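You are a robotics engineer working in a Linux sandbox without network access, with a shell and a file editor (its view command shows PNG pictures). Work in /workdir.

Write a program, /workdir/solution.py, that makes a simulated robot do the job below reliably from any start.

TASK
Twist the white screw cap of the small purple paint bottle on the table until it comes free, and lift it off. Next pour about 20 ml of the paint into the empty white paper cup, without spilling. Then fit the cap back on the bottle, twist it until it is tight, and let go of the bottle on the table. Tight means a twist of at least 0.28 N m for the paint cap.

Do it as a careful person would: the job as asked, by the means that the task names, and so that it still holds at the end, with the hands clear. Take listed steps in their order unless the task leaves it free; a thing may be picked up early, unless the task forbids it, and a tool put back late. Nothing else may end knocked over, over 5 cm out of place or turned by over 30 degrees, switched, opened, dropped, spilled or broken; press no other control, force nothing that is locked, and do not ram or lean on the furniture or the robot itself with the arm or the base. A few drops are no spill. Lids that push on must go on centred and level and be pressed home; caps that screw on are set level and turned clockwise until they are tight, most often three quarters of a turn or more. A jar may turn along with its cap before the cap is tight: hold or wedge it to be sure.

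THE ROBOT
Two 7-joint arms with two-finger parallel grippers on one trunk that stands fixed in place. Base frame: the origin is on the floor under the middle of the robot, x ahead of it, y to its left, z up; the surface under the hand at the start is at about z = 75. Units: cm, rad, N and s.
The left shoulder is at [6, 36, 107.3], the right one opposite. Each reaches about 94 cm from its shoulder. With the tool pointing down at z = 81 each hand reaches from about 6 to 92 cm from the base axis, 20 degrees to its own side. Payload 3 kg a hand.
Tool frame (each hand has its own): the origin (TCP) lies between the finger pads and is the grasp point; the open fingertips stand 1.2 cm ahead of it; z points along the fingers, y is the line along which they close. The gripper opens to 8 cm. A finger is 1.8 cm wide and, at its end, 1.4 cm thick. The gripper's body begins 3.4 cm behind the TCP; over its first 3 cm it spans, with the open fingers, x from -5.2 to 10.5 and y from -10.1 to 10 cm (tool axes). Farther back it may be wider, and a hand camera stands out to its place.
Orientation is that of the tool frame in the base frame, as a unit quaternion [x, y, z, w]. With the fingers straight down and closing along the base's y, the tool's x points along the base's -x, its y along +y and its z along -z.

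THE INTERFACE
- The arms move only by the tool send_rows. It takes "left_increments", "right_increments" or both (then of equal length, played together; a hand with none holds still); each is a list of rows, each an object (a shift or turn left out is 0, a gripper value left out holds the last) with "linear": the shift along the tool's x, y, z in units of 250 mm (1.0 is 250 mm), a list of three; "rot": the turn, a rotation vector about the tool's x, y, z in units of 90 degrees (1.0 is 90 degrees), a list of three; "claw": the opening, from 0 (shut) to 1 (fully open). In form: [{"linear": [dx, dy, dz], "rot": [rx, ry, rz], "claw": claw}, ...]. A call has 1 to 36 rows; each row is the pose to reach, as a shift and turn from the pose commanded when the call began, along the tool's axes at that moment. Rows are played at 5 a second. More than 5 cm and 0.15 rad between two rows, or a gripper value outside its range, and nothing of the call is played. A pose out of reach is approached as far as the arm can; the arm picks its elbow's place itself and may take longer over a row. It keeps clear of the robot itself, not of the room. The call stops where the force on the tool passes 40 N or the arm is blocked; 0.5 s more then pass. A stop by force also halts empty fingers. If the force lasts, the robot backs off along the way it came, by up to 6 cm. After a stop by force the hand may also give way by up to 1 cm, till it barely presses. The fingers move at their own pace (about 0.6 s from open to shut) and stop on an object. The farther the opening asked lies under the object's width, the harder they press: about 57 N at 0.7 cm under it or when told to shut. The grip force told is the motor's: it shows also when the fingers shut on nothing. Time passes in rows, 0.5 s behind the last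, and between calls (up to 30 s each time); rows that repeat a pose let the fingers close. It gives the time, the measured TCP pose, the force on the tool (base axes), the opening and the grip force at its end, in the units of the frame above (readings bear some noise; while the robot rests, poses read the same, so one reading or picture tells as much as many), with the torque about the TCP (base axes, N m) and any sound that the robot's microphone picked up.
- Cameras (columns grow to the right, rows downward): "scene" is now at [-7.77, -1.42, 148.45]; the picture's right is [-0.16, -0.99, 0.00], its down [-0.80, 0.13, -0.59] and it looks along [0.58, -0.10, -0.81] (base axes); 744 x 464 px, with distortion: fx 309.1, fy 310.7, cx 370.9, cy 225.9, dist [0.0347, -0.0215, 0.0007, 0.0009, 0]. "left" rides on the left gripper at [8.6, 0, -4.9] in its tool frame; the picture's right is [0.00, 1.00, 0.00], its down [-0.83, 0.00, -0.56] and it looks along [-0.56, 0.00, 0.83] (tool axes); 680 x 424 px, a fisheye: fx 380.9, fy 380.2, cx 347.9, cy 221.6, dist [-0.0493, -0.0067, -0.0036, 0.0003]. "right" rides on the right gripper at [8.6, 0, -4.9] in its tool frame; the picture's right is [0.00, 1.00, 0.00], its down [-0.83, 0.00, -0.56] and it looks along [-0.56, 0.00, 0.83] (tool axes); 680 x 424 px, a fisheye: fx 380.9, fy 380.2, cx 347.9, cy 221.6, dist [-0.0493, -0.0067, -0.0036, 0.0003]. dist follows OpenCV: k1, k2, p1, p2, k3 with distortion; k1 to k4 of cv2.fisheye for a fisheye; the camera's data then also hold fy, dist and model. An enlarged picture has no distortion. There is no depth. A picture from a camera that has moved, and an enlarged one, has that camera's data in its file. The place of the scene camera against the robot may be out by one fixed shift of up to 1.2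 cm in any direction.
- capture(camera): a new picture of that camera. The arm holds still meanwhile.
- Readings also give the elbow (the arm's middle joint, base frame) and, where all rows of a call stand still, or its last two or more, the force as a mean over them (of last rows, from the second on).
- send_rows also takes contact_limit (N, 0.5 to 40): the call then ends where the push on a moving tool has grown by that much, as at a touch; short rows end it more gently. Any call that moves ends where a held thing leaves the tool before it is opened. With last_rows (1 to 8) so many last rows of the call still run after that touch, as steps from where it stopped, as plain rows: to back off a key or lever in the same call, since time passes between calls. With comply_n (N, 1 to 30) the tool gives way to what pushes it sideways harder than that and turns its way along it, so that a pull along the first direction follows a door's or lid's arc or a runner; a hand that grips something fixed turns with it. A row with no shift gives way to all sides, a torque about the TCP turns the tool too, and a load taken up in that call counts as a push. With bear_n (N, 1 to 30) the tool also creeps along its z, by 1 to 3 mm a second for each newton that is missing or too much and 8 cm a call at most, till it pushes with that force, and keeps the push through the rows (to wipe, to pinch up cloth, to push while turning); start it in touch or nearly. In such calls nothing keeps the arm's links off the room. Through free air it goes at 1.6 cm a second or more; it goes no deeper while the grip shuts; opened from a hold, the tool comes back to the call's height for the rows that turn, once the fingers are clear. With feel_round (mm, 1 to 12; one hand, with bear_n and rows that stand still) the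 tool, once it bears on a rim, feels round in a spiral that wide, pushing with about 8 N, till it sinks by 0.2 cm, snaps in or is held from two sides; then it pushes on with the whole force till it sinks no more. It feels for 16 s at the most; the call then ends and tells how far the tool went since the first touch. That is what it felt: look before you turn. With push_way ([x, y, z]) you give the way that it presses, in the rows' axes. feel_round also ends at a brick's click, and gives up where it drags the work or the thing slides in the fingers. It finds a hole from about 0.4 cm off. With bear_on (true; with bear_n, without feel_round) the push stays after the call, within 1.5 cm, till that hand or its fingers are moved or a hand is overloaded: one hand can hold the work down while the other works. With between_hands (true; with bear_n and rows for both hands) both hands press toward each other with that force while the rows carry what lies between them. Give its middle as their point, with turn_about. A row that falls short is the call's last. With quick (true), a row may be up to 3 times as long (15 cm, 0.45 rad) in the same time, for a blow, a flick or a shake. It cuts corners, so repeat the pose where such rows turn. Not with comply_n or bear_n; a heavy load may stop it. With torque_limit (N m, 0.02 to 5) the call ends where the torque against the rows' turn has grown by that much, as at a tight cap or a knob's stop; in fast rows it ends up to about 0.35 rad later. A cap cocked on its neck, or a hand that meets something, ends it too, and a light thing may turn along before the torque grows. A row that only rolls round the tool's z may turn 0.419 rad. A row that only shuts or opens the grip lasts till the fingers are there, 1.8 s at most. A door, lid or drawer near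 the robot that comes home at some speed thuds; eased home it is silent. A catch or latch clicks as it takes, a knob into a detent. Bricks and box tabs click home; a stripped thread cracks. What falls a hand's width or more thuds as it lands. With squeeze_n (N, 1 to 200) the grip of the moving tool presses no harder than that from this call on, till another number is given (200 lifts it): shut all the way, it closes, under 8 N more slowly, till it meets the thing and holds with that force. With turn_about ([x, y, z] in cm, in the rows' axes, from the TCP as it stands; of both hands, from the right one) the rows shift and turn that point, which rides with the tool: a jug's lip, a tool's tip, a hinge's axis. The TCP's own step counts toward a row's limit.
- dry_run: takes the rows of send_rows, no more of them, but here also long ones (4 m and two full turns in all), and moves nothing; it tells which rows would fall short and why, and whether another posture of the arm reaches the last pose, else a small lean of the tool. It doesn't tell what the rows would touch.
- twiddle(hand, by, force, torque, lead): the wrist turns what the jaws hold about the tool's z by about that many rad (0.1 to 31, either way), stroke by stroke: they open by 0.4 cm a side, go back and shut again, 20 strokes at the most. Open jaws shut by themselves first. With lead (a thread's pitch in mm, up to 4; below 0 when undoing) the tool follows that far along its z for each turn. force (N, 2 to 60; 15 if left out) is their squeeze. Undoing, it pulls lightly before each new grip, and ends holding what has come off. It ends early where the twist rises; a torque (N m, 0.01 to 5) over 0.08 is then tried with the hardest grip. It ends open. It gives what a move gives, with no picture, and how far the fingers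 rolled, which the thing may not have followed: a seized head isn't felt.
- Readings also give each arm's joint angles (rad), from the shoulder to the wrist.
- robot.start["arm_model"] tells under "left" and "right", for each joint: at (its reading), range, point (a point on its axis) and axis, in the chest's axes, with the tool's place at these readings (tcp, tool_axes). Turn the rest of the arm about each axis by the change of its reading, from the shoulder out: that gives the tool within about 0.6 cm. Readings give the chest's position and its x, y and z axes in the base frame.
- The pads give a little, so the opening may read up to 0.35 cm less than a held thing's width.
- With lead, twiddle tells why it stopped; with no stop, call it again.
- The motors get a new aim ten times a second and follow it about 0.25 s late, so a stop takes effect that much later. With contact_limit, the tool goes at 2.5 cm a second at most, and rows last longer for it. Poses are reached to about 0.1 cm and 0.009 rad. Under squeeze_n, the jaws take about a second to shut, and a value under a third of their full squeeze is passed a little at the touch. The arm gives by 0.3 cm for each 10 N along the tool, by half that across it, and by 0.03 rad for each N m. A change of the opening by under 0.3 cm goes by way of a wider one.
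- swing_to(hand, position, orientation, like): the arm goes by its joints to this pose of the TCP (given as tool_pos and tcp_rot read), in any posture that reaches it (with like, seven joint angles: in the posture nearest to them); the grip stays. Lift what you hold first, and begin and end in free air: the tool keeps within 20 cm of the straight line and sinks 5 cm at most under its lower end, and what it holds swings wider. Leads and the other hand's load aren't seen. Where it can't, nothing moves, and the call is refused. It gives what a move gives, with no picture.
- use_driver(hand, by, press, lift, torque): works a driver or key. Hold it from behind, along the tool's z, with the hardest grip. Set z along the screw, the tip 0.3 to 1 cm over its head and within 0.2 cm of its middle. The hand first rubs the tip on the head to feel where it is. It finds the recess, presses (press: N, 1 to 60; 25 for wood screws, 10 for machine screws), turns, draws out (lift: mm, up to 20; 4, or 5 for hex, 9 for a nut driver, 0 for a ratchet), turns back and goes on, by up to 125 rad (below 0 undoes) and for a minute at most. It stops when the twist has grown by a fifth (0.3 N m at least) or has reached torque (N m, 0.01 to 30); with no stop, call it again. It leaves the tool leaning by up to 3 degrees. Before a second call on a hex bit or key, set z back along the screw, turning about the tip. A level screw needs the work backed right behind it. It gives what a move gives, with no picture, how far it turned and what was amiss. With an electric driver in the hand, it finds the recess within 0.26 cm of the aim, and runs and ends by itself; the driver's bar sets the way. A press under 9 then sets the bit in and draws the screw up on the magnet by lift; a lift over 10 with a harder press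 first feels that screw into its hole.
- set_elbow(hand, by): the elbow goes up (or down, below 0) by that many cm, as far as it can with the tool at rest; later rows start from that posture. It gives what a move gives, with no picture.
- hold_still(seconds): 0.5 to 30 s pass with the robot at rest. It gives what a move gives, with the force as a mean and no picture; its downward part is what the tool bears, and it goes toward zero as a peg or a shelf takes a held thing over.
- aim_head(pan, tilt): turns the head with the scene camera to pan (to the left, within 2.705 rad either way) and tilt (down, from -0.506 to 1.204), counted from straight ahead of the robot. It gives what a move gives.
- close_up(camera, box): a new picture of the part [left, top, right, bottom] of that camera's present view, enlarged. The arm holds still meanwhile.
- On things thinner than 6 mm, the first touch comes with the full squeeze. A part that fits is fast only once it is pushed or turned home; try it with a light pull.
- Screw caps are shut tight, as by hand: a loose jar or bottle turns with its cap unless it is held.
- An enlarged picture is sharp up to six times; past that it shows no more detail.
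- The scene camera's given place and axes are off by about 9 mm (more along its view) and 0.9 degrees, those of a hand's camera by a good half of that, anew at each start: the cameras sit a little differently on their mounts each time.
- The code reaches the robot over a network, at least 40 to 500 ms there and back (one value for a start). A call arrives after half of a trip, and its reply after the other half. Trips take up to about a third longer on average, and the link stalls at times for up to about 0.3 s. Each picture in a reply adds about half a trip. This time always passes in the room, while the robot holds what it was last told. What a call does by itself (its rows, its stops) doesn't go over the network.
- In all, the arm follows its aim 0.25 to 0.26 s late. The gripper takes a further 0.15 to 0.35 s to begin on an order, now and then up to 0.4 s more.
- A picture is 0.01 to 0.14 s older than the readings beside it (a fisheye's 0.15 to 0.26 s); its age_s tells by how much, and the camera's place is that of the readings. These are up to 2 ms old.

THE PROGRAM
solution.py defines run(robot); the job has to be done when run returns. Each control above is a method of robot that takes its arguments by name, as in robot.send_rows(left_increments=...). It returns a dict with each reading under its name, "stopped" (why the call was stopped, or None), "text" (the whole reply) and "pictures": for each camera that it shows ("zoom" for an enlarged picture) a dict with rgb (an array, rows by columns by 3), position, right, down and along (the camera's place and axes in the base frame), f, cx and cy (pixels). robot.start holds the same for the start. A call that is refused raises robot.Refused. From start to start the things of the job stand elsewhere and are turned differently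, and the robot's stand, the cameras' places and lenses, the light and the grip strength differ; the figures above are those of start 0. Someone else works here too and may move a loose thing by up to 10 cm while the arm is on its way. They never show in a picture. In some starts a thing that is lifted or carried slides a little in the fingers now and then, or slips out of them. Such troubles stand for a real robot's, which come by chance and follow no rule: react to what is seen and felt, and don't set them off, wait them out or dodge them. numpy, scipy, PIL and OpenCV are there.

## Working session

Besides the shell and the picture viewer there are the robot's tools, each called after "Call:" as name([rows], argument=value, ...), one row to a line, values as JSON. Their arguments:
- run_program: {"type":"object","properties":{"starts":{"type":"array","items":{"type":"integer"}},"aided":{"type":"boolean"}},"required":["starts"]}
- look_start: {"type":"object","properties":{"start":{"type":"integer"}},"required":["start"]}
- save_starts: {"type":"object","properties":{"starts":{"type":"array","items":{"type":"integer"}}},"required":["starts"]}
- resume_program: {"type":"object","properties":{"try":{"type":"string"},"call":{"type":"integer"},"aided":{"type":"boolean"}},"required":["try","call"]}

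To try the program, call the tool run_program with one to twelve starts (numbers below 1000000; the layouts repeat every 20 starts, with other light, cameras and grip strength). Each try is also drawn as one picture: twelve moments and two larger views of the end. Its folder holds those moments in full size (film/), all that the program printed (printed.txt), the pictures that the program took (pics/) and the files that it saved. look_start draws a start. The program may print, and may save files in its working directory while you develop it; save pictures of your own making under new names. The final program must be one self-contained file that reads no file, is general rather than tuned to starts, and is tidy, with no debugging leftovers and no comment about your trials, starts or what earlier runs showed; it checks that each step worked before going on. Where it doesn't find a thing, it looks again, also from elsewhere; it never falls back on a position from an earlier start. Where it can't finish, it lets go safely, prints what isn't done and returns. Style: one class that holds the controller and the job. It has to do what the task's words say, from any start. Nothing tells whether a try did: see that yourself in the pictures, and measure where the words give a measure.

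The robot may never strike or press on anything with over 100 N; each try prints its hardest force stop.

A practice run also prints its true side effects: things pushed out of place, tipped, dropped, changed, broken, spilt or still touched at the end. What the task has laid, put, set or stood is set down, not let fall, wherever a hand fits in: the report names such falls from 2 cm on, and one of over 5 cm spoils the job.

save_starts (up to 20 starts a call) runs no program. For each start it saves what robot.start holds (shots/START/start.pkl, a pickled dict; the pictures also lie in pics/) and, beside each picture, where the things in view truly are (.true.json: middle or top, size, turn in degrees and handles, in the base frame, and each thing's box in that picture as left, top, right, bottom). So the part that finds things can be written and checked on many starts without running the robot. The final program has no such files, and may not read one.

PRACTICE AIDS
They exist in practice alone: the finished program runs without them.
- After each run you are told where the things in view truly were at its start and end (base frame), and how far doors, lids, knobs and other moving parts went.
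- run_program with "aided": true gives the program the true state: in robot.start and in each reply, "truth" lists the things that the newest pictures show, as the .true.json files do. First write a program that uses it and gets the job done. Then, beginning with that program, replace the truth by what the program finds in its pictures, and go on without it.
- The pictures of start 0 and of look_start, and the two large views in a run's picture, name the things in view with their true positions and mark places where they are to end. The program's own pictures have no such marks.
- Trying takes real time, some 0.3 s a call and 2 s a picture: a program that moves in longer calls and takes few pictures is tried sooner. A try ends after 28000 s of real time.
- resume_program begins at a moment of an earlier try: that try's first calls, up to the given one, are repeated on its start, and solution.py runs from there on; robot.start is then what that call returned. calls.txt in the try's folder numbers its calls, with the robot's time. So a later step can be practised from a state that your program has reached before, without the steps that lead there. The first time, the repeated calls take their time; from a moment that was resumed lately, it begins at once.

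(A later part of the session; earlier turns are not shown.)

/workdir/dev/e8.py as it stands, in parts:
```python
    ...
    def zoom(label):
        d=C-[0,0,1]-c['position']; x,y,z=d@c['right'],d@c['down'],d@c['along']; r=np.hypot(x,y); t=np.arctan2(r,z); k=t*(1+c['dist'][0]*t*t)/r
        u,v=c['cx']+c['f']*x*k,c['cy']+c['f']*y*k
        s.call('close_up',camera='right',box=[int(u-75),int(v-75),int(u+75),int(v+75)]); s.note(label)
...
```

View /workdir/dev/cups16.png

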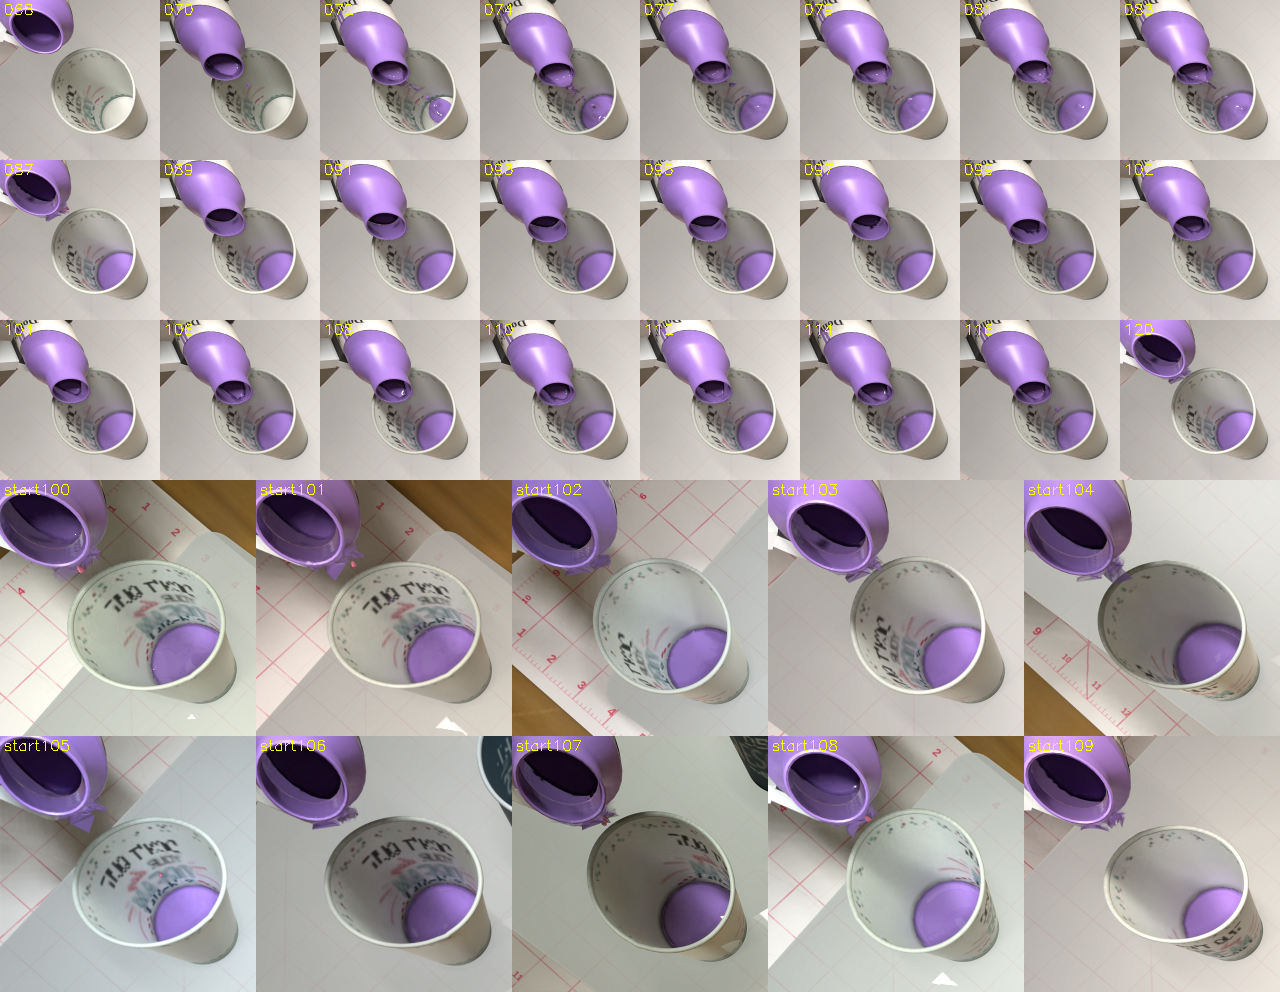

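Call:
run_program(starts=[110,111,112,113,114,115,116,117,118,119])

```text
start 110: the program ran to its end; ended at 240 s after 118 calls; force stops 0; side effects: none; picture: runs/017_start110/film.png
truly, at the start (base frame, cm): paint bottle middle [56.1, 13.0, 79.4], turned -33.0 degrees; paper cup middle [71.1, -0.9, 78.8], turned -153.0 degrees; lamp head middle [81.0, -7.5, 120.6], turned to 0.0 degrees (shut -40.0, open 40.0); paint cap middle [56.1, 13.0, 83.4], turned -33.0 degrees; sifting flap middle [67.3, -30.0, 84.7], turned to -0.0 degrees (shut 0.0, open 100.0); fabric blossom middle [56.9, 35.4, 75.6], turned -90.0 degrees; fabric blossom middle [56.8, 28.8, 75.6], turned -65.0 degrees; paper plate middle [60.0, 32.2, 75.8], turned -90.0 degrees; pouring flap middle [67.7, -32.4, 84.7], turned to -0.0 degrees (shut 0.0, open 100.0); fabric blossom middle [63.2, 35.3, 75.6], turned -40.0 degrees; fabric blossom middle [63.3, 28.9, 75.6], turned -15.0 degrees; glitter shaker middle [67.5, -31.2, 79.7], turned -82.0 degrees; craft mat middle [75.1, -2.4, 75.1], turned -90.0 degrees; frosted plastic sheet middle [77.6, -5.7, 75.2], turned -85.0 degrees; craft stick middle [53.5, -32.0, 75.1], turned -78.0 degrees; paper cup middle [82.6, -10.2, 78.8], turned -90.0 degrees
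truly, at the end (base frame, cm): paint bottle middle [49.1, 0.1, 79.4], turned -54.0 degrees; paper cup middle [71.1, -0.9, 78.8], turned -153.0 degrees; paper cup middle [60.0, -41.5, 78.6], turned -90.0 degrees; pouring flap middle [67.7, -32.4, 84.7], turned to -0.0 degrees (shut 0.0, open 100.0); sifting flap middle [67.3, -30.0, 84.7], turned to -0.0 degrees (shut 0.0, open 100.0); fabric blossom middle [56.9, 35.4, 75.6], turned -90.0 degrees; craft stick middle [53.5, -32.0, 75.1], turned -78.0 degrees; pouring flap middle [72.3, -40.7, 84.7], turned to -0.0 degrees (shut 0.0, open 100.0); sifting flap middle [72.7, -38.3, 84.7], turned to -0.0 degrees (shut 0.0, open 100.0); fabric blossom middle [56.8, 28.8, 75.6], turned -65.0 degrees; paper plate middle [60.0, 32.2, 75.8], turned -90.0 degrees; fabric blossom middle [63.2, 35.3, 75.6], turned -40.0 degrees; glitter shaker middle [67.5, -31.2, 79.7], turned -82.0 degrees; fabric blossom middle [63.3, 28.9, 75.6], turned -15.0 degrees; glitter shaker middle [72.5, -39.5, 79.7], turned -100.0 degrees; sifting flap middle [77.2, -46.3, 84.7], turned to -0.0 degrees (shut 0.0, open 100.0)
truly, parts that move: lamp head turns from -40 (shut) to 40 (open) degrees: 0 at the start, 0 to 0 on the way, 0 at the end; sifting flap turns from 0 (shut) to 100 (open) degrees: -0 at the start, -0 to -0 on the way, -0 at the end; pouring flap turns from 0 (shut) to 100 (open) degrees: -0 at the start, -0 to -0 on the way, -0 at the end; pouring flap turns from 0 (shut) to 100 (open) degrees: -0 at the start, -0 to -0 on the way, -0 at the end; sifting flap turns from 0 (shut) to 100 (open) degrees: -0 at the start, -0 to -0 on the way, -0 at the end; pouring flap turns from 0 (shut) to 100 (open) degrees: -0 at the start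, -0 to -0 on the way, -0 at the end; sifting flap turns from 0 (shut) to 100 (open) degrees: -0 at the start, -0 to -0 on the way, -0 at the end; sifting flap turns from 0 (shut) to 100 (open) degrees: -0 at the start, -0 to -0 on the way, -0 at the end
Poured 22.1 ml.
The cap is tight: 0.45 N m after 254 degrees.
The job is done.

start 111: the program ran to its end; ended at 274 s after 142 calls; force stops 0; side effects: none; picture: runs/017_start111/film.png
truly, at the start (base frame, cm): paint bottle middle [55.7, 0.8, 79.4], turned 50.0 degrees; paper cup middle [68.1, -0.4, 78.8], turned 151.0 degrees; lamp head middle [81.0, -7.5, 120.6], turned to 0.0 degrees (shut -40.0, open 40.0); sifting flap middle [67.3, -30.0, 84.7], turned to -0.0 degrees (shut 0.0, open 100.0); pouring flap middle [67.7, -32.5, 84.7], turned to -0.0 degrees (shut 0.0, open 100.0); fabric blossom middle [56.8, 28.8, 75.6], turned -65.0 degrees; paper plate middle [60.0, 32.2, 75.8], turned -90.0 degrees; sifting flap middle [72.7, -38.3, 84.7], turned to -0.0 degrees (shut 0.0, open 100.0); fabric blossom middle [63.3, 28.9, 75.6], turned -15.0 degrees; fabric blossom middle [56.9, 35.4, 75.6], turned -90.0 degrees; paint cap middle [55.7, 0.8, 83.4], turned 50.0 degrees; pouring flap middle [72.3, -40.8, 84.7], turned to -0.0 degrees (shut 0.0, open 100.0); fabric blossom middle [63.2, 35.3, 75.6], turned -40.0 degrees; glitter shaker middle [67.5, -31.2, 79.7], turned -82.0 degrees; glitter shaker middle [72.5, -39.5, 79.7], turned -100.0 degrees; sifting flap middle [77.2, -46.3, 84.7], turned to -0.0 degrees (shut 0.0, open 100.0)
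truly, at the end (base frame, cm): paint bottle middle [48.5, 0.0, 79.4], turned 52.0 degrees; paper cup middle [68.1, -0.4, 78.8], turned 151.0 degrees; paper cup middle [60.0, -41.5, 78.6], turned -90.0 degrees; pouring flap middle [67.7, -32.5, 84.7], turned to -0.0 degrees (shut 0.0, open 100.0); sifting flap middle [67.3, -30.0, 84.7], turned to -0.0 degrees (shut 0.0, open 100.0); fabric blossom middle [56.9, 35.4, 75.6], turned -90.0 degrees; craft stick middle [53.5, -32.0, 75.1], turned -78.0 degrees; pouring flap middle [72.3, -40.8, 84.7], turned to -0.0 degrees (shut 0.0, open 100.0); fabric blossom middle [56.8, 28.8, 75.6], turned -65.0 degrees; sifting flap middle [72.7, -38.3, 84.7], turned to -0.0 degrees (shut 0.0, open 100.0); paper plate middle [60.0, 32.2, 75.8], turned -90.0 degrees; fabric blossom middle [63.2, 35.3, 75.6], turned -40.0 degrees; glitter shaker middle [67.5, -31.2, 79.7], turned -82.0 degrees; fabric blossom middle [63.3, 28.9, 75.6], turned -15.0 degrees; glitter shaker middle [72.5, -39.5, 79.7], turned -100.0 degrees; sifting flap middle [77.2, -46.3, 84.7], turned to -0.0 degrees (shut 0.0, open 100.0)
truly, parts that move: lamp head turns from -40 (shut) to 40 (open) degrees: 0 at the start, 0 to 0 on the way, 0 at the end; sifting flap turns from 0 (shut) to 100 (open) degrees: -0 at the start, -0 to -0 on the way, -0 at the end; pouring flap turns from 0 (shut) to 100 (open) degrees: -0 at the start, -0 to -0 on the way, -0 at the end; sifting flap turns from 0 (shut) to 100 (open) degrees: -0 at the start, -0 to -0 on the way, -0 at the end; pouring flap turns from 0 (shut) to 100 (open) degrees: -0 at the start, -0 to -0 on the way, -0 at the end; sifting flap turns from 0 (shut) to 100 (open) degrees: -0 at the start, -0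 to -0 on the way, -0 at the end; sifting flap turns from 0 (shut) to 100 (open) degrees: -0 at the start, -0 to -0 on the way, -0 at the end; pouring flap turns from 0 (shut) to 100 (open) degrees: -0 at the start, -0 to -0 on the way, -0 at the end
Poured 21.3 ml.
The cap is tight: 0.44 N m after 253 degrees.
The job is done.

start 112: the program ran to its end; ended at 243 s after 114 calls; force stops 0; side effects: none; picture: runs/017_start112/film.png
truly, at the start (base frame, cm): paint bottle middle [64.1, 6.1, 79.4], turned -171.0 degrees; paper cup middle [82.0, 2.5, 78.8], turned -156.0 degrees; lamp head middle [91.0, -12.5, 120.6], turned to 0.0 degrees (shut -40.0, open 40.0); sifting flap middle [77.3, -35.0, 84.7], turned to -0.0 degrees (shut 0.0, open 100.0); paint cap middle [64.1, 6.1, 83.4], turned -171.0 degrees; pouring flap middle [77.7, -37.5, 84.7], turned to -0.0 degrees (shut 0.0, open 100.0); fabric blossom middle [66.9, 30.4, 75.6], turned -90.0 degrees; fabric blossom middle [66.8, 23.8, 75.6], turned -65.0 degrees; craft stick middle [63.5, -37.0, 75.1], turned -78.0 degrees; glitter shaker middle [77.5, -36.2, 79.7], turned -82.0 degrees; paper plate middle [70.0, 27.2, 75.8], turned -90.0 degrees; fabric blossom middle [73.2, 30.3, 75.6], turned -40.0 degrees; sifting flap middle [82.7, -43.3, 84.7], turned to -0.0 degrees (shut 0.0, open 100.0); fabric blossom middle [73.3, 23.9, 75.6], turned -15.0 degrees; paper cup middle [70.0, -46.5, 78.6], turned -90.0 degrees; pouring flap middle [82.3, -45.8, 84.7], turned to -0.0 degrees (shut 0.0, open 100.0)
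truly, at the end (base frame, cm): paint bottle middle [55.0, 0.1, 79.4], turned -165.0 degrees; paper cup middle [82.0, 2.5, 78.8], turned -156.0 degrees; craft stick middle [63.5, -37.0, 75.1], turned -78.0 degrees; paper cup middle [70.0, -46.5, 78.6], turned -90.0 degrees; pouring flap middle [77.7, -37.5, 84.7], turned to -0.0 degrees (shut 0.0, open 100.0); fabric blossom middle [66.9, 30.4, 75.6], turned -90.0 degrees; sifting flap middle [77.3, -35.0, 84.7], turned to -0.0 degrees (shut 0.0, open 100.0); fabric blossom middle [66.8, 23.8, 75.6], turned -65.0 degrees; glitter shaker middle [77.5, -36.2, 79.7], turned -82.0 degrees; paper plate middle [70.0, 27.2, 75.8], turned -90.0 degrees; supply drawer middle [55.9, -51.0, 66.1], slid to 0.0 (shut 0.0, open 31.0); pouring flap middle [82.3, -45.8, 84.7], turned to -0.0 degrees (shut 0.0, open 100.0); fabric blossom middle [73.2, 30.3, 75.6], turned -40.0 degrees; sifting flap middle [82.7, -43.3, 84.7], turned to -0.0 degrees (shut 0.0, open 100.0); kitchen scale tare button middle [62.9, 68.7, 76.9], slid to -0.0 (shut 0.0, open 0.2)
truly, parts that move: lamp head turns from -40 (shut) to 40 (open) degrees: 0 at the start, 0 to 0 on the way, 0 at the end; sifting flap turns from 0 (shut) to 100 (open) degrees: -0 at the start, -0 to -0 on the way, -0 at the end; pouring flap turns from 0 (shut) to 100 (open) degrees: -0 at the start, -0 to -0 on the way, -0 at the end; sifting flap turns from 0 (shut) to 100 (open) degrees: -0 at the start, -0 to -0 on the way, -0 at the end; pouring flap turns from 0 (shut) to 100 (open) degrees: -0 at the start, -0 to -0 on the way, -0 at the end; supply drawer slides from 0 (shut) to 310 (open) mm: 0 at the start, 0 to 0 on the way, 0 at the end; kitchen scale tare button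 slides from 0 (shut) to 2 (open) mm: -0 at the start, -0 to -0 on the way, -0 at the end; tool drawer slides from 0 (shut) to 310 (open) mm: 0 at the start, 0 to 0 on the way, 0 at the end
Poured 18.6 ml.
The cap is tight: 0.45 N m after 253 degrees.
The job is done.

start 113: the program ran to its end; ended at 252 s after 118 calls; force stops 0; side effects: none; picture: runs/017_start113/film.png
truly, at the start (base frame, cm): paint bottle middle [61.0, 0.2, 79.4], turned 98.0 degrees; paper cup middle [84.4, 13.6, 78.8], turned -86.0 degrees; sifting flap middle [77.3, -25.0, 84.7], turned to -0.0 degrees (shut 0.0, open 100.0); pouring flap middle [77.7, -27.4, 84.7], turned to -0.0 degrees (shut 0.0, open 100.0); glitter shaker middle [77.5, -26.2, 79.7], turned -82.0 degrees; sifting flap middle [82.7, -33.3, 84.7], turned to -0.0 degrees (shut 0.0, open 100.0); craft stick middle [63.5, -27.0, 75.1], turned -78.0 degrees; paper cup middle [70.0, -36.5, 78.6], turned -90.0 degrees; pouring flap middle [82.3, -35.7, 84.7], turned to -0.0 degrees (shut 0.0, open 100.0); paint cap middle [61.0, 0.2, 83.4], turned 98.0 degrees; glitter shaker middle [82.5, -34.5, 79.7], turned -100.0 degrees; lamp head middle [91.1, -2.5, 120.6], turned to 0.0 degrees (shut -40.0, open 40.0); sifting flap middle [87.2, -41.3, 84.7], turned to -0.0 degrees (shut 0.0, open 100.0); fabric blossom middle [66.8, 33.8, 75.6], turned -65.0 degrees; fabric blossom middle [66.9, 40.4, 75.6], turned -90.0 degrees; pouring flap middle [87.8, -43.7, 84.7], turned to -0.0 degrees (shut 0.0, open 100.0)
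truly, at the end (base frame, cm): paint bottle middle [54.1, 0.1, 79.4], turned 92.0 degrees; paper cup middle [84.4, 13.6, 78.8], turned -86.0 degrees; fabric blossom middle [66.9, 40.4, 75.6], turned -90.0 degrees; paper cup middle [70.0, -36.5, 78.6], turned -90.0 degrees; fabric blossom middle [66.8, 33.8, 75.6], turned -65.0 degrees; craft stick middle [63.5, -27.0, 75.1], turned -78.0 degrees; paper plate middle [70.0, 37.2, 75.8], turned -90.0 degrees; fabric blossom middle [73.2, 40.3, 75.6], turned -40.0 degrees; supply drawer middle [56.0, -41.0, 66.1], slid to 0.0 (shut 0.0, open 31.0); pouring flap middle [77.7, -27.4, 84.7], turned to -0.0 degrees (shut 0.0, open 100.0); fabric blossom middle [73.3, 33.9, 75.6], turned -15.0 degrees; sifting flap middle [77.3, -25.0, 84.7], turned to -0.0 degrees (shut 0.0, open 100.0); pouring flap middle [82.3, -35.7, 84.7], turned to -0.0 degrees (shut 0.0, open 100.0); sifting flap middle [82.7, -33.3, 84.7], turned to -0.0 degrees (shut 0.0, open 100.0); glitter shaker middle [77.5, -26.2, 79.7], turned -82.0 degrees
truly, parts that move: sifting flap turns from 0 (shut) to 100 (open) degrees: -0 at the start, -0 to -0 on the way, -0 at the end; pouring flap turns from 0 (shut) to 100 (open) degrees: -0 at the start, -0 to -0 on the way, -0 at the end; sifting flap turns from 0 (shut) to 100 (open) degrees: -0 at the start, -0 to -0 on the way, -0 at the end; pouring flap turns from 0 (shut) to 100 (open) degrees: -0 at the start, -0 to -0 on the way, -0 at the end; lamp head turns from -40 (shut) to 40 (open) degrees: 0 at the start, 0 to 0 on the way, 0 at the end; sifting flap turns from 0 (shut) to 100 (open) degrees: -0 at the start, -0 to -0 on the way, -0 at the end; pouring flap turns from 0 (shut) to 100 (open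) degrees: -0 at the start, -0 to -0 on the way, -0 at the end; supply drawer slides from 0 (shut) to 310 (open) mm: 0 at the start, 0 to 0 on the way, 0 at the end
Poured 21.0 ml.
The cap is tight: 0.43 N m after 254 degrees.
The job is done.

start 114: the program ran to its end; ended at 252 s after 119 calls; force stops 0; side effects: none; picture: runs/017_start114/film.png
truly, at the start (base frame, cm): paint bottle middle [58.8, -4.7, 79.4], turned 136.0 degrees; paper cup middle [84.1, 0.1, 78.8], turned -147.0 degrees; paint cap middle [58.8, -4.7, 83.4], turned 136.0 degrees; fabric blossom middle [66.8, 28.8, 75.6], turned -65.0 degrees; craft stick middle [63.5, -32.0, 75.1], turned -78.0 degrees; fabric blossom middle [66.9, 35.4, 75.6], turned -90.0 degrees; sifting flap middle [77.3, -30.0, 84.7], turned to -0.0 degrees (shut 0.0, open 100.0); paper plate middle [70.0, 32.2, 75.8], turned -90.0 degrees; pouring flap middle [77.7, -32.5, 84.7], turned to -0.0 degrees (shut 0.0, open 100.0); fabric blossom middle [73.3, 28.9, 75.6], turned -15.0 degrees; tool drawer middle [56.0, 26.0, 66.1], slid to 0.0 (shut 0.0, open 31.0); fabric blossom middle [73.2, 35.3, 75.6], turned -40.0 degrees; glitter shaker middle [77.5, -31.2, 79.7], turned -82.0 degrees; paper cup middle [70.0, -41.5, 78.6], turned -90.0 degrees; sifting flap middle [82.7, -38.3, 84.7], turned to -0.0 degrees (shut 0.0, open 100.0)
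truly, at the end (base frame, cm): paint bottle middle [51.9, 0.0, 79.4], turned 127.0 degrees; paper cup middle [84.1, 0.1, 78.8], turned -147.0 degrees; paper cup middle [70.0, -41.5, 78.6], turned -90.0 degrees; craft stick middle [63.5, -32.0, 75.1], turned -78.0 degrees; fabric blossom middle [66.9, 35.4, 75.6], turned -90.0 degrees; fabric blossom middle [66.8, 28.8, 75.6], turned -65.0 degrees; pouring flap middle [77.7, -32.5, 84.7], turned to -0.0 degrees (shut 0.0, open 100.0); paper plate middle [70.0, 32.2, 75.8], turned -90.0 degrees; sifting flap middle [77.3, -30.0, 84.7], turned to -0.0 degrees (shut 0.0, open 100.0); supply drawer middle [55.9, -46.0, 66.1], slid to 0.0 (shut 0.0, open 31.0); fabric blossom middle [73.2, 35.3, 75.6], turned -40.0 degrees; pouring flap middle [82.3, -40.8, 84.7], turned to -0.0 degrees (shut 0.0, open 100.0); glitter shaker middle [77.5, -31.2, 79.7], turned -82.0 degrees; fabric blossom middle [73.3, 28.9, 75.6], turned -15.0 degrees; sifting flap middle [82.7, -38.3, 84.7], turned to -0.0 degrees (shut 0.0, open 100.0); tool drawer middle [56.0, 26.0, 66.1], slid to 0.0 (shut 0.0, open 31.0)
truly, parts that move: sifting flap turns from 0 (shut) to 100 (open) degrees: -0 at the start, -0 to -0 on the way, -0 at the end; pouring flap turns from 0 (shut) to 100 (open) degrees: -0 at the start, -0 to -0 on the way, -0 at the end; tool drawer slides from 0 (shut) to 310 (open) mm: 0 at the start, 0 to 0 on the way, 0 at the end; sifting flap turns from 0 (shut) to 100 (open) degrees: -0 at the start, -0 to -0 on the way, -0 at the end; pouring flap turns from 0 (shut) to 100 (open) degrees: -0 at the start, -0 to -0 on the way, -0 at the end; sifting flap turns from 0 (shut) to 100 (open) degrees: -0 at the start, -0 to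 -0 on the way, -0 at the end; supply drawer slides from 0 (shut) to 310 (open) mm: 0 at the start, 0 to 0 on the way, 0 at the end; pouring flap turns from 0 (shut) to 100 (open) degrees: -0 at the start, -0 to -0 on the way, -0 at the end
Poured 20.0 ml.
The cap is tight: 0.45 N m after 254 degrees.
The job is done.

start 115: the program ran to its end; ended at 242 s after 113 calls; force stops 0; side effects: none; picture: runs/017_start115/film.png
truly, at the start (base frame, cm): paint bottle middle [57.8, -4.9, 79.4], turned 116.0 degrees; paper cup middle [78.8, -1.4, 78.8], turned -10.0 degrees; fabric blossom middle [61.8, 28.8, 75.6], turned -65.0 degrees; fabric blossom middle [68.3, 28.9, 75.6], turned -15.0 degrees; paint cap middle [57.8, -4.9, 83.4], turned 116.0 degrees; paper plate middle [65.0, 32.2, 75.8], turned -90.0 degrees; craft stick middle [58.5, -32.0, 75.1], turned -78.0 degrees; sifting flap middle [72.3, -30.0, 84.7], turned to -0.0 degrees (shut 0.0, open 100.0); fabric blossom middle [61.9, 35.4, 75.6], turned -90.0 degrees; pouring flap middle [72.7, -32.4, 84.7], turned to -0.0 degrees (shut 0.0, open 100.0); fabric blossom middle [68.2, 35.3, 75.6], turned -40.0 degrees; lamp head middle [86.0, -7.5, 120.6], turned to 0.0 degrees (shut -40.0, open 40.0); paper cup middle [65.0, -41.5, 78.6], turned -90.0 degrees; glitter shaker middle [72.5, -31.2, 79.7], turned -82.0 degrees; paper plate middle [84.5, 32.2, 75.8], turned -90.0 degrees; sifting flap middle [77.7, -38.3, 84.7], turned to -0.0 degrees (shut 0.0, open 100.0)
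truly, at the end (base frame, cm): paint bottle middle [50.9, 0.1, 79.4], turned 123.0 degrees; paper cup middle [78.8, -1.4, 78.8], turned -10.0 degrees; paper cup middle [65.0, -41.5, 78.6], turned -90.0 degrees; craft stick middle [58.5, -32.0, 75.1], turned -78.0 degrees; fabric blossom middle [61.9, 35.4, 75.6], turned -90.0 degrees; pouring flap middle [72.7, -32.4, 84.7], turned to -0.0 degrees (shut 0.0, open 100.0); sifting flap middle [72.3, -30.0, 84.7], turned to -0.0 degrees (shut 0.0, open 100.0); fabric blossom middle [61.8, 28.8, 75.6], turned -65.0 degrees; paper plate middle [65.0, 32.2, 75.8], turned -90.0 degrees; pouring flap middle [77.3, -40.7, 84.7], turned to -0.0 degrees (shut 0.0, open 100.0); fabric blossom middle [68.2, 35.3, 75.6], turned -40.0 degrees; sifting flap middle [77.7, -38.3, 84.7], turned to -0.0 degrees (shut 0.0, open 100.0); glitter shaker middle [72.5, -31.2, 79.7], turned -82.0 degrees; fabric blossom middle [68.3, 28.9, 75.6], turned -15.0 degrees; glitter shaker middle [77.5, -39.5, 79.7], turned -100.0 degrees; sifting flap middle [82.2, -46.3, 84.7], turned to -0.0 degrees (shut 0.0, open 100.0)
truly, parts that move: sifting flap turns from 0 (shut) to 100 (open) degrees: -0 at the start, -0 to -0 on the way, -0 at the end; pouring flap turns from 0 (shut) to 100 (open) degrees: -0 at the start, -0 to -0 on the way, -0 at the end; lamp head turns from -40 (shut) to 40 (open) degrees: 0 at the start, 0 to 0 on the way, 0 at the end; sifting flap turns from 0 (shut) to 100 (open) degrees: -0 at the start, -0 to -0 on the way, -0 at the end; pouring flap turns from 0 (shut) to 100 (open) degrees: -0 at the start, -0 to -0 on the way, -0 at the end; pouring flap turns from 0 (shut) to 100 (open) degrees: -0 at the start,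 -0 to -0 on the way, -0 at the end; sifting flap turns from 0 (shut) to 100 (open) degrees: -0 at the start, -0 to -0 on the way, -0 at the end; sifting flap turns from 0 (shut) to 100 (open) degrees: -0 at the start, -0 to -0 on the way, -0 at the end
Poured 19.6 ml.
The cap is tight: 0.45 N m after 253 degrees.
The job is done.

start 116: the program ran to its end; ended at 290 s after 135 calls; force stops 0; side effects: none; picture: runs/017_start116/film.png
truly, at the start (base frame, cm): paint bottle middle [64.5, -22.6, 79.4], turned -153.0 degrees; paper cup middle [83.6, -8.2, 78.8], turned 104.0 degrees; paint cap middle [64.5, -22.6, 83.4], turned -153.0 degrees; sifting flap middle [77.3, -30.0, 84.7], turned to -0.0 degrees (shut 0.0, open 100.0); pouring flap middle [77.7, -32.4, 84.7], turned to -0.0 degrees (shut 0.0, open 100.0); craft stick middle [63.5, -32.0, 75.1], turned -78.0 degrees; paper cup middle [70.0, -41.5, 78.6], turned -90.0 degrees; glitter shaker middle [77.5, -31.2, 79.7], turned -82.0 degrees; pouring flap middle [82.3, -40.7, 84.7], turned to -0.0 degrees (shut 0.0, open 100.0)
truly, at the end (base frame, cm): paint bottle middle [54.9, 0.1, 79.4], turned -137.0 degrees; paper cup middle [83.6, -8.2, 78.8], turned 104.0 degrees; craft stick middle [63.5, -32.0, 75.1], turned -78.0 degrees; paper cup middle [70.0, -41.5, 78.6], turned -90.0 degrees; fabric blossom middle [66.9, 35.4, 75.6], turned -90.0 degrees; fabric blossom middle [66.8, 28.8, 75.6], turned -65.0 degrees; pouring flap middle [77.7, -32.4, 84.7], turned to -0.0 degrees (shut 0.0, open 100.0); sifting flap middle [77.3, -30.0, 84.7], turned to -0.0 degrees (shut 0.0, open 100.0); paper plate middle [70.0, 32.2, 75.8], turned -90.0 degrees; supply drawer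 middle [56.0, -46.0, 66.1], slid to 0.0 (shut 0.0, open 31.0); fabric blossom middle [73.2, 35.3, 75.6], turned -40.0 degrees; pouring flap middle [82.3, -40.7, 84.7], turned to -0.0 degrees (shut 0.0, open 100.0); glitter shaker middle [77.5, -31.2, 79.7], turned -82.0 degrees; fabric blossom middle [73.3, 28.9, 75.6], turned -15.0 degrees; tool drawer middle [56.0, 26.0, 66.1], slid to 0.0 (shut 0.0, open 31.0)
truly, parts that move: sifting flap turns from 0 (shut) to 100 (open) degrees: -0 at the start, -0 to -0 on the way, -0 at the end; pouring flap turns from 0 (shut) to 100 (open) degrees: -0 at the start, -0 to -0 on the way, -0 at the end; pouring flap turns from 0 (shut) to 100 (open) degrees: -0 at the start, -0 to -0 on the way, -0 at the end; supply drawer slides from 0 (shut) to 310 (open) mm: 0 at the start, 0 to 0 on the way, 0 at the end; tool drawer slides from 0 (shut) to 310 (open) mm: 0 at the start, 0 to 0 on the way, 0 at the end; sifting flap turns from 0 (shut) to 100 (open) degrees: -0 at the start, -0 to -0 on the way, -0 at the end; sifting flap turns from 0 (shut) to 100 (open) degrees: -0 at the start, -0 to -0 on the way, -0 at the end; lamp head turns from -40 (shut) to 40 (open) degrees: 0 at the start, 0 to 0 on the way, 0 at the end
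Setback: the right hand lost what it held.
Poured 20.7 ml.
The cap is tight: 0.46 N m after 253 degrees.
The job is done.

start 117: the program ran to its end; ended at 266 s after 114 calls; force stops 0; side effects: none; picture: runs/017_start117/film.png
truly, at the start (base frame, cm): paint bottle middle [55.1, 19.2, 79.4], turned 95.0 degrees; paper cup middle [81.1, 11.5, 78.8], turned 32.0 degrees; paint cap middle [55.1, 19.2, 83.4], turned 95.0 degrees; fabric blossom middle [61.8, 33.8, 75.6], turned -65.0 degrees; fabric blossom middle [61.9, 40.4, 75.6], turned -90.0 degrees; craft stick middle [58.5, -27.0, 75.1], turned -78.0 degrees; paper plate middle [65.0, 37.2, 75.8], turned -90.0 degrees; sifting flap middle [72.3, -25.0, 84.7], turned to -0.0 degrees (shut 0.0, open 100.0); fabric blossom middle [68.3, 33.9, 75.6], turned -15.0 degrees; fabric blossom middle [68.2, 40.3, 75.6], turned -40.0 degrees; pouring flap middle [72.7, -27.4, 84.7], turned to -0.0 degrees (shut 0.0, open 100.0)
truly, at the end (base frame, cm): paint bottle middle [48.0, 0.0, 79.4], turned 87.0 degrees; paper cup middle [81.1, 11.5, 78.8], turned 32.0 degrees; fabric blossom middle [61.9, 40.4, 75.6], turned -90.0 degrees; paper cup middle [65.0, -36.5, 78.6], turned -90.0 degrees; fabric blossom middle [61.8, 33.8, 75.6], turned -65.0 degrees; paper plate middle [65.0, 37.2, 75.8], turned -90.0 degrees; craft stick middle [58.5, -27.0, 75.1], turned -78.0 degrees; pouring flap middle [72.7, -27.4, 84.7], turned to -0.0 degrees (shut 0.0, open 100.0); fabric blossom middle [68.2, 40.3, 75.6], turned -40.0 degrees; sifting flap middle [72.3, -25.0, 84.7], turned to -0.0 degrees (shut 0.0, open 100.0); fabric blossom middle [68.3, 33.9, 75.6], turned -15.0 degrees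; pouring flap middle [77.3, -35.7, 84.7], turned to -0.0 degrees (shut 0.0, open 100.0); sifting flap middle [77.7, -33.3, 84.7], turned to -0.0 degrees (shut 0.0, open 100.0); glitter shaker middle [72.5, -26.2, 79.7], turned -82.0 degrees; glitter shaker middle [77.5, -34.5, 79.7], turned -100.0 degrees; sifting flap middle [82.2, -41.3, 84.7], turned to -0.0 degrees (shut 0.0, open 100.0)
truly, parts that move: sifting flap turns from 0 (shut) to 100 (open) degrees: -0 at the start, -0 to -0 on the way, -0 at the end; pouring flap turns from 0 (shut) to 100 (open) degrees: -0 at the start, -0 to -0 on the way, -0 at the end; pouring flap turns from 0 (shut) to 100 (open) degrees: -0 at the start, -0 to -0 on the way, -0 at the end; sifting flap turns from 0 (shut) to 100 (open) degrees: -0 at the start, -0 to -0 on the way, -0 at the end; pouring flap turns from 0 (shut) to 100 (open) degrees: -0 at the start, -0 to -0 on the way, -0 at the end; sifting flap turns from 0 (shut) to 100 (open) degrees: -0 at the start, -0 to -0 on the way, -0 at the end; sifting flap turns from 0 (shut) to 100 (open) degrees: -0 at the start, -0 to -0 on the way, -0 at the end; pouring flap turns from 0 (shut) to 100 (open) degrees: -0 at the start, -0 to -0 on the way, -0 at the end
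Poured 19.9 ml.
The cap is tight: 0.46 N m after 254 degrees.
The job is done.

start 118: the program ran to its end; ended at 264 s after 114 calls; force stops 0; side effects: none; picture: runs/017_start118/film.png
truly, at the start (base frame, cm): paint bottle middle [58.5, 15.2, 79.4], turned -123.0 degrees; paper cup middle [71.5, 5.4, 78.8], turned -89.0 degrees; lamp head middle [86.0, -7.5, 120.6], turned to 0.0 degrees (shut -40.0, open 40.0); sifting flap middle [72.3, -30.0, 84.7], turned to -0.0 degrees (shut 0.0, open 100.0); pouring flap middle [72.7, -32.4, 84.7], turned to -0.0 degrees (shut 0.0, open 100.0); paint cap middle [58.5, 15.2, 83.4], turned -123.0 degrees; glitter shaker middle [72.5, -31.2, 79.7], turned -82.0 degrees; paper cup middle [87.6, -10.2, 78.8], turned -90.0 degrees; craft mat middle [80.1, -2.4, 75.1], turned -90.0 degrees; fabric blossom middle [61.8, 28.8, 75.6], turned -65.0 degrees; fabric blossom middle [61.9, 35.4, 75.6], turned -90.0 degrees; frosted plastic sheet middle [82.6, -5.7, 75.2], turned -85.0 degrees; sifting flap middle [77.7, -38.3, 84.7], turned to -0.0 degrees (shut 0.0, open 100.0); paper plate middle [65.0, 32.2, 75.8], turned -90.0 degrees; craft stick middle [58.5, -32.0, 75.1], turned -78.0 degrees; pouring flap middle [77.3, -40.7, 84.7], turned to -0.0 degrees (shut 0.0, open 100.0)
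truly, at the end (base frame, cm): paint bottle middle [51.4, 0.0, 79.4], turned -127.0 degrees; paper cup middle [71.5, 5.4, 78.8], turned -89.0 degrees; paper cup middle [65.0, -41.5, 78.6], turned -90.0 degrees; craft stick middle [58.5, -32.0, 75.1], turned -78.0 degrees; fabric blossom middle [61.9, 35.4, 75.6], turned -90.0 degrees; pouring flap middle [72.7, -32.4, 84.7], turned to -0.0 degrees (shut 0.0, open 100.0); sifting flap middle [72.3, -30.0, 84.7], turned to -0.0 degrees (shut 0.0, open 100.0); fabric blossom middle [61.8, 28.8, 75.6], turned -65.0 degrees; paper plate middle [65.0, 32.2, 75.8], turned -90.0 degrees; pouring flap middle [77.3, -40.7, 84.7], turned to -0.0 degrees (shut 0.0, open 100.0); fabric blossom middle [68.2, 35.3, 75.6], turned -40.0 degrees; sifting flap middle [77.7, -38.3, 84.7], turned to -0.0 degrees (shut 0.0, open 100.0); glitter shaker middle [72.5, -31.2, 79.7], turned -82.0 degrees; fabric blossom middle [68.3, 28.9, 75.6], turned -15.0 degrees; glitter shaker middle [77.5, -39.5, 79.7], turned -100.0 degrees; sifting flap middle [82.2, -46.3, 84.7], turned to -0.0 degrees (shut 0.0, open 100.0)
truly, parts that move: lamp head turns from -40 (shut) to 40 (open) degrees: 0 at the start, 0 to 0 on the way, 0 at the end; sifting flap turns from 0 (shut) to 100 (open) degrees: -0 at the start, -0 to -0 on the way, -0 at the end; pouring flap turns from 0 (shut) to 100 (open) degrees: -0 at the start, -0 to -0 on the way, -0 at the end; sifting flap turns from 0 (shut) to 100 (open) degrees: -0 at the start, -0 to -0 on the way, -0 at the end; pouring flap turns from 0 (shut) to 100 (open) degrees: -0 at the start, -0 to -0 on the way, -0 at the end; kitchen scale tare button slides from 0 (shut) to 2 (open) mm: -0 at the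 start, -0 to -0 on the way, -0 at the end; lamp button slides from 0 (shut) to 3 (open) mm: -0 at the start, -0 to -0 on the way, -0 at the end; sifting flap turns from 0 (shut) to 100 (open) degrees: -0 at the start, -0 to -0 on the way, -0 at the end
Poured 20.3 ml.
The cap is tight: 0.43 N m after 254 degrees.
The job is done.

start 119: the program ran to its end; ended at 257 s after 135 calls; force stops 0; side effects: none; picture: runs/017_start119/film.png
truly, at the start (base frame, cm): paint bottle middle [53.3, 13.8, 79.4], turned -133.0 degrees; paper cup middle [67.0, -1.9, 78.8], turned 115.0 degrees; lamp head middle [81.0, -2.5, 120.6], turned to 0.0 degrees (shut -40.0, open 40.0); sifting flap middle [67.3, -25.0, 84.7], turned to -0.0 degrees (shut 0.0, open 100.0); pouring flap middle [67.7, -27.4, 84.7], turned to -0.0 degrees (shut 0.0, open 100.0); fabric blossom middle [56.8, 33.8, 75.6], turned -65.0 degrees; paint cap middle [53.3, 13.8, 83.4], turned -133.0 degrees; paper plate middle [60.0, 37.2, 75.8], turned -90.0 degrees; fabric blossom middle [56.9, 40.4, 75.6], turned -90.0 degrees; fabric blossom middle [63.3, 33.9, 75.6], turned -15.0 degrees; fabric blossom middle [63.2, 40.3, 75.6], turned -40.0 degrees; sifting flap middle [72.7, -33.3, 84.7], turned to -0.0 degrees (shut 0.0, open 100.0); glitter shaker middle [67.5, -26.2, 79.7], turned -82.0 degrees; pouring flap middle [72.3, -35.7, 84.7], turned to -0.0 degrees (shut 0.0, open 100.0); paper cup middle [75.5, 51.0, 78.6], turned -90.0 degrees; paper plate middle [79.5, 37.2, 75.8], turned -90.0 degrees
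truly, at the end (base frame, cm): paint bottle middle [46.1, 0.1, 79.4], turned -155.0 degrees; paper cup middle [67.0, -1.9, 78.8], turned 115.0 degrees; paper cup middle [60.0, -36.5, 78.6], turned -90.0 degrees; fabric blossom middle [56.9, 40.4, 75.6], turned -90.0 degrees; fabric blossom middle [56.8, 33.8, 75.6], turned -65.0 degrees; paper plate middle [60.0, 37.2, 75.8], turned -90.0 degrees; pouring flap middle [67.7, -27.4, 84.7], turned to -0.0 degrees (shut 0.0, open 100.0); pouring flap middle [72.3, -35.7, 84.7], turned to -0.0 degrees (shut 0.0, open 100.0); sifting flap middle [67.3, -25.0, 84.7], turned to -0.0 degrees (shut 0.0, open 100.0); fabric blossom middle [63.2, 40.3, 75.6], turned -40.0 degrees; craft stick middle [53.5, -27.0, 75.1], turned -78.0 degrees; sifting flap middle [72.7, -33.3, 84.7], turned to -0.0 degrees (shut 0.0, open 100.0); fabric blossom middle [63.3, 33.9, 75.6], turned -15.0 degrees; glitter shaker middle [67.5, -26.2, 79.7], turned -82.0 degrees; sifting flap middle [77.2, -41.3, 84.7], turned to -0.0 degrees (shut 0.0, open 100.0); glitter shaker middle [72.5, -34.5, 79.7], turned -100.0 degrees
truly, parts that move: lamp head turns from -40 (shut) to 40 (open) degrees: 0 at the start, 0 to 0 on the way, 0 at the end; sifting flap turns from 0 (shut) to 100 (open) degrees: -0 at the start, -0 to -0 on the way, -0 at the end; pouring flap turns from 0 (shut) to 100 (open) degrees: -0 at the start, -0 to -0 on the way, -0 at the end; sifting flap turns from 0 (shut) to 100 (open) degrees: -0 at the start, -0 to -0 on the way, -0 at the end; pouring flap turns from 0 (shut) to 100 (open) degrees: -0 at the start, -0 to -0 on the way, -0 at the end; sifting flap turns from 0 (shut) to 100 (open) degrees: -0 at the start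, -0 to -0 on the way, -0 at the end; sifting flap turns from 0 (shut) to 100 (open) degrees: -0 at the start, -0 to -0 on the way, -0 at the end; pouring flap turns from 0 (shut) to 100 (open) degrees: -0 at the start, -0 to -0 on the way, -0 at the end
Poured 20.2 ml.
Setback: the right hand lost what it held.
The cap is tight: 0.45 N m after 254 degrees.
The job is done.
```

```bash
cd /workdir; python3 - <<'E'
import glob,cv2,numpy as np
def tile(fs,labels,n,w,h):
    ims=[]
    for f,l in zip(fs,labels):
        im=cv2.resize(cv2.imread(f),(w,h),interpolation=cv2.INTER_AREA)
        im=np.clip(im*1.4,0,255).astype(np.uint8)
        cv2.putText(im,l,(3,14),0,0.5,(0,255,255),1); ims.append(im)
    while len(ims)%n: ims.append(np.zeros_like(ims[0]))
    return np.vstack([np.hstack(ims[i:i+n]) for i in range(0,len(ims),n)])
fs=[sorted(glob.glob(f'runs/017_start{s}/pics/*zoom.png'))[-1] for s in range(110,120)]
a=tile(fs,[f.split('/')[1][4:] for f in fs],5,256,256)
fs=[sorted(glob.glob(f'runs/01[67]_start{s}/pics/*right.png'))[-1] for s in range(100,120)]
b=tile(fs,[f.split('/')[1][4:] for f in fs],5,256,160)
cv2.imwrite('dev/end17.png',np.vstack([a,b]))
rows=[]
for r,s,sl in (('016',102,slice(-16,None)),('016',103,slice(-16,None)),('017',116,slice(1,17)),('017',119,slice(-16,None))):
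    fs=sorted(glob.glob(f'runs/{r}_start{s}/pics/*right.png'))[sl]
    rows.append(tile(fs,[f'{s}:'+f.split('/')[-1][:3] for f in fs],8,220,137))
cv2.imwrite('dev/slips17.png',np.vstack(rows))
E
cmp solution.py dev/main.py && echo same
```

```text
same
```

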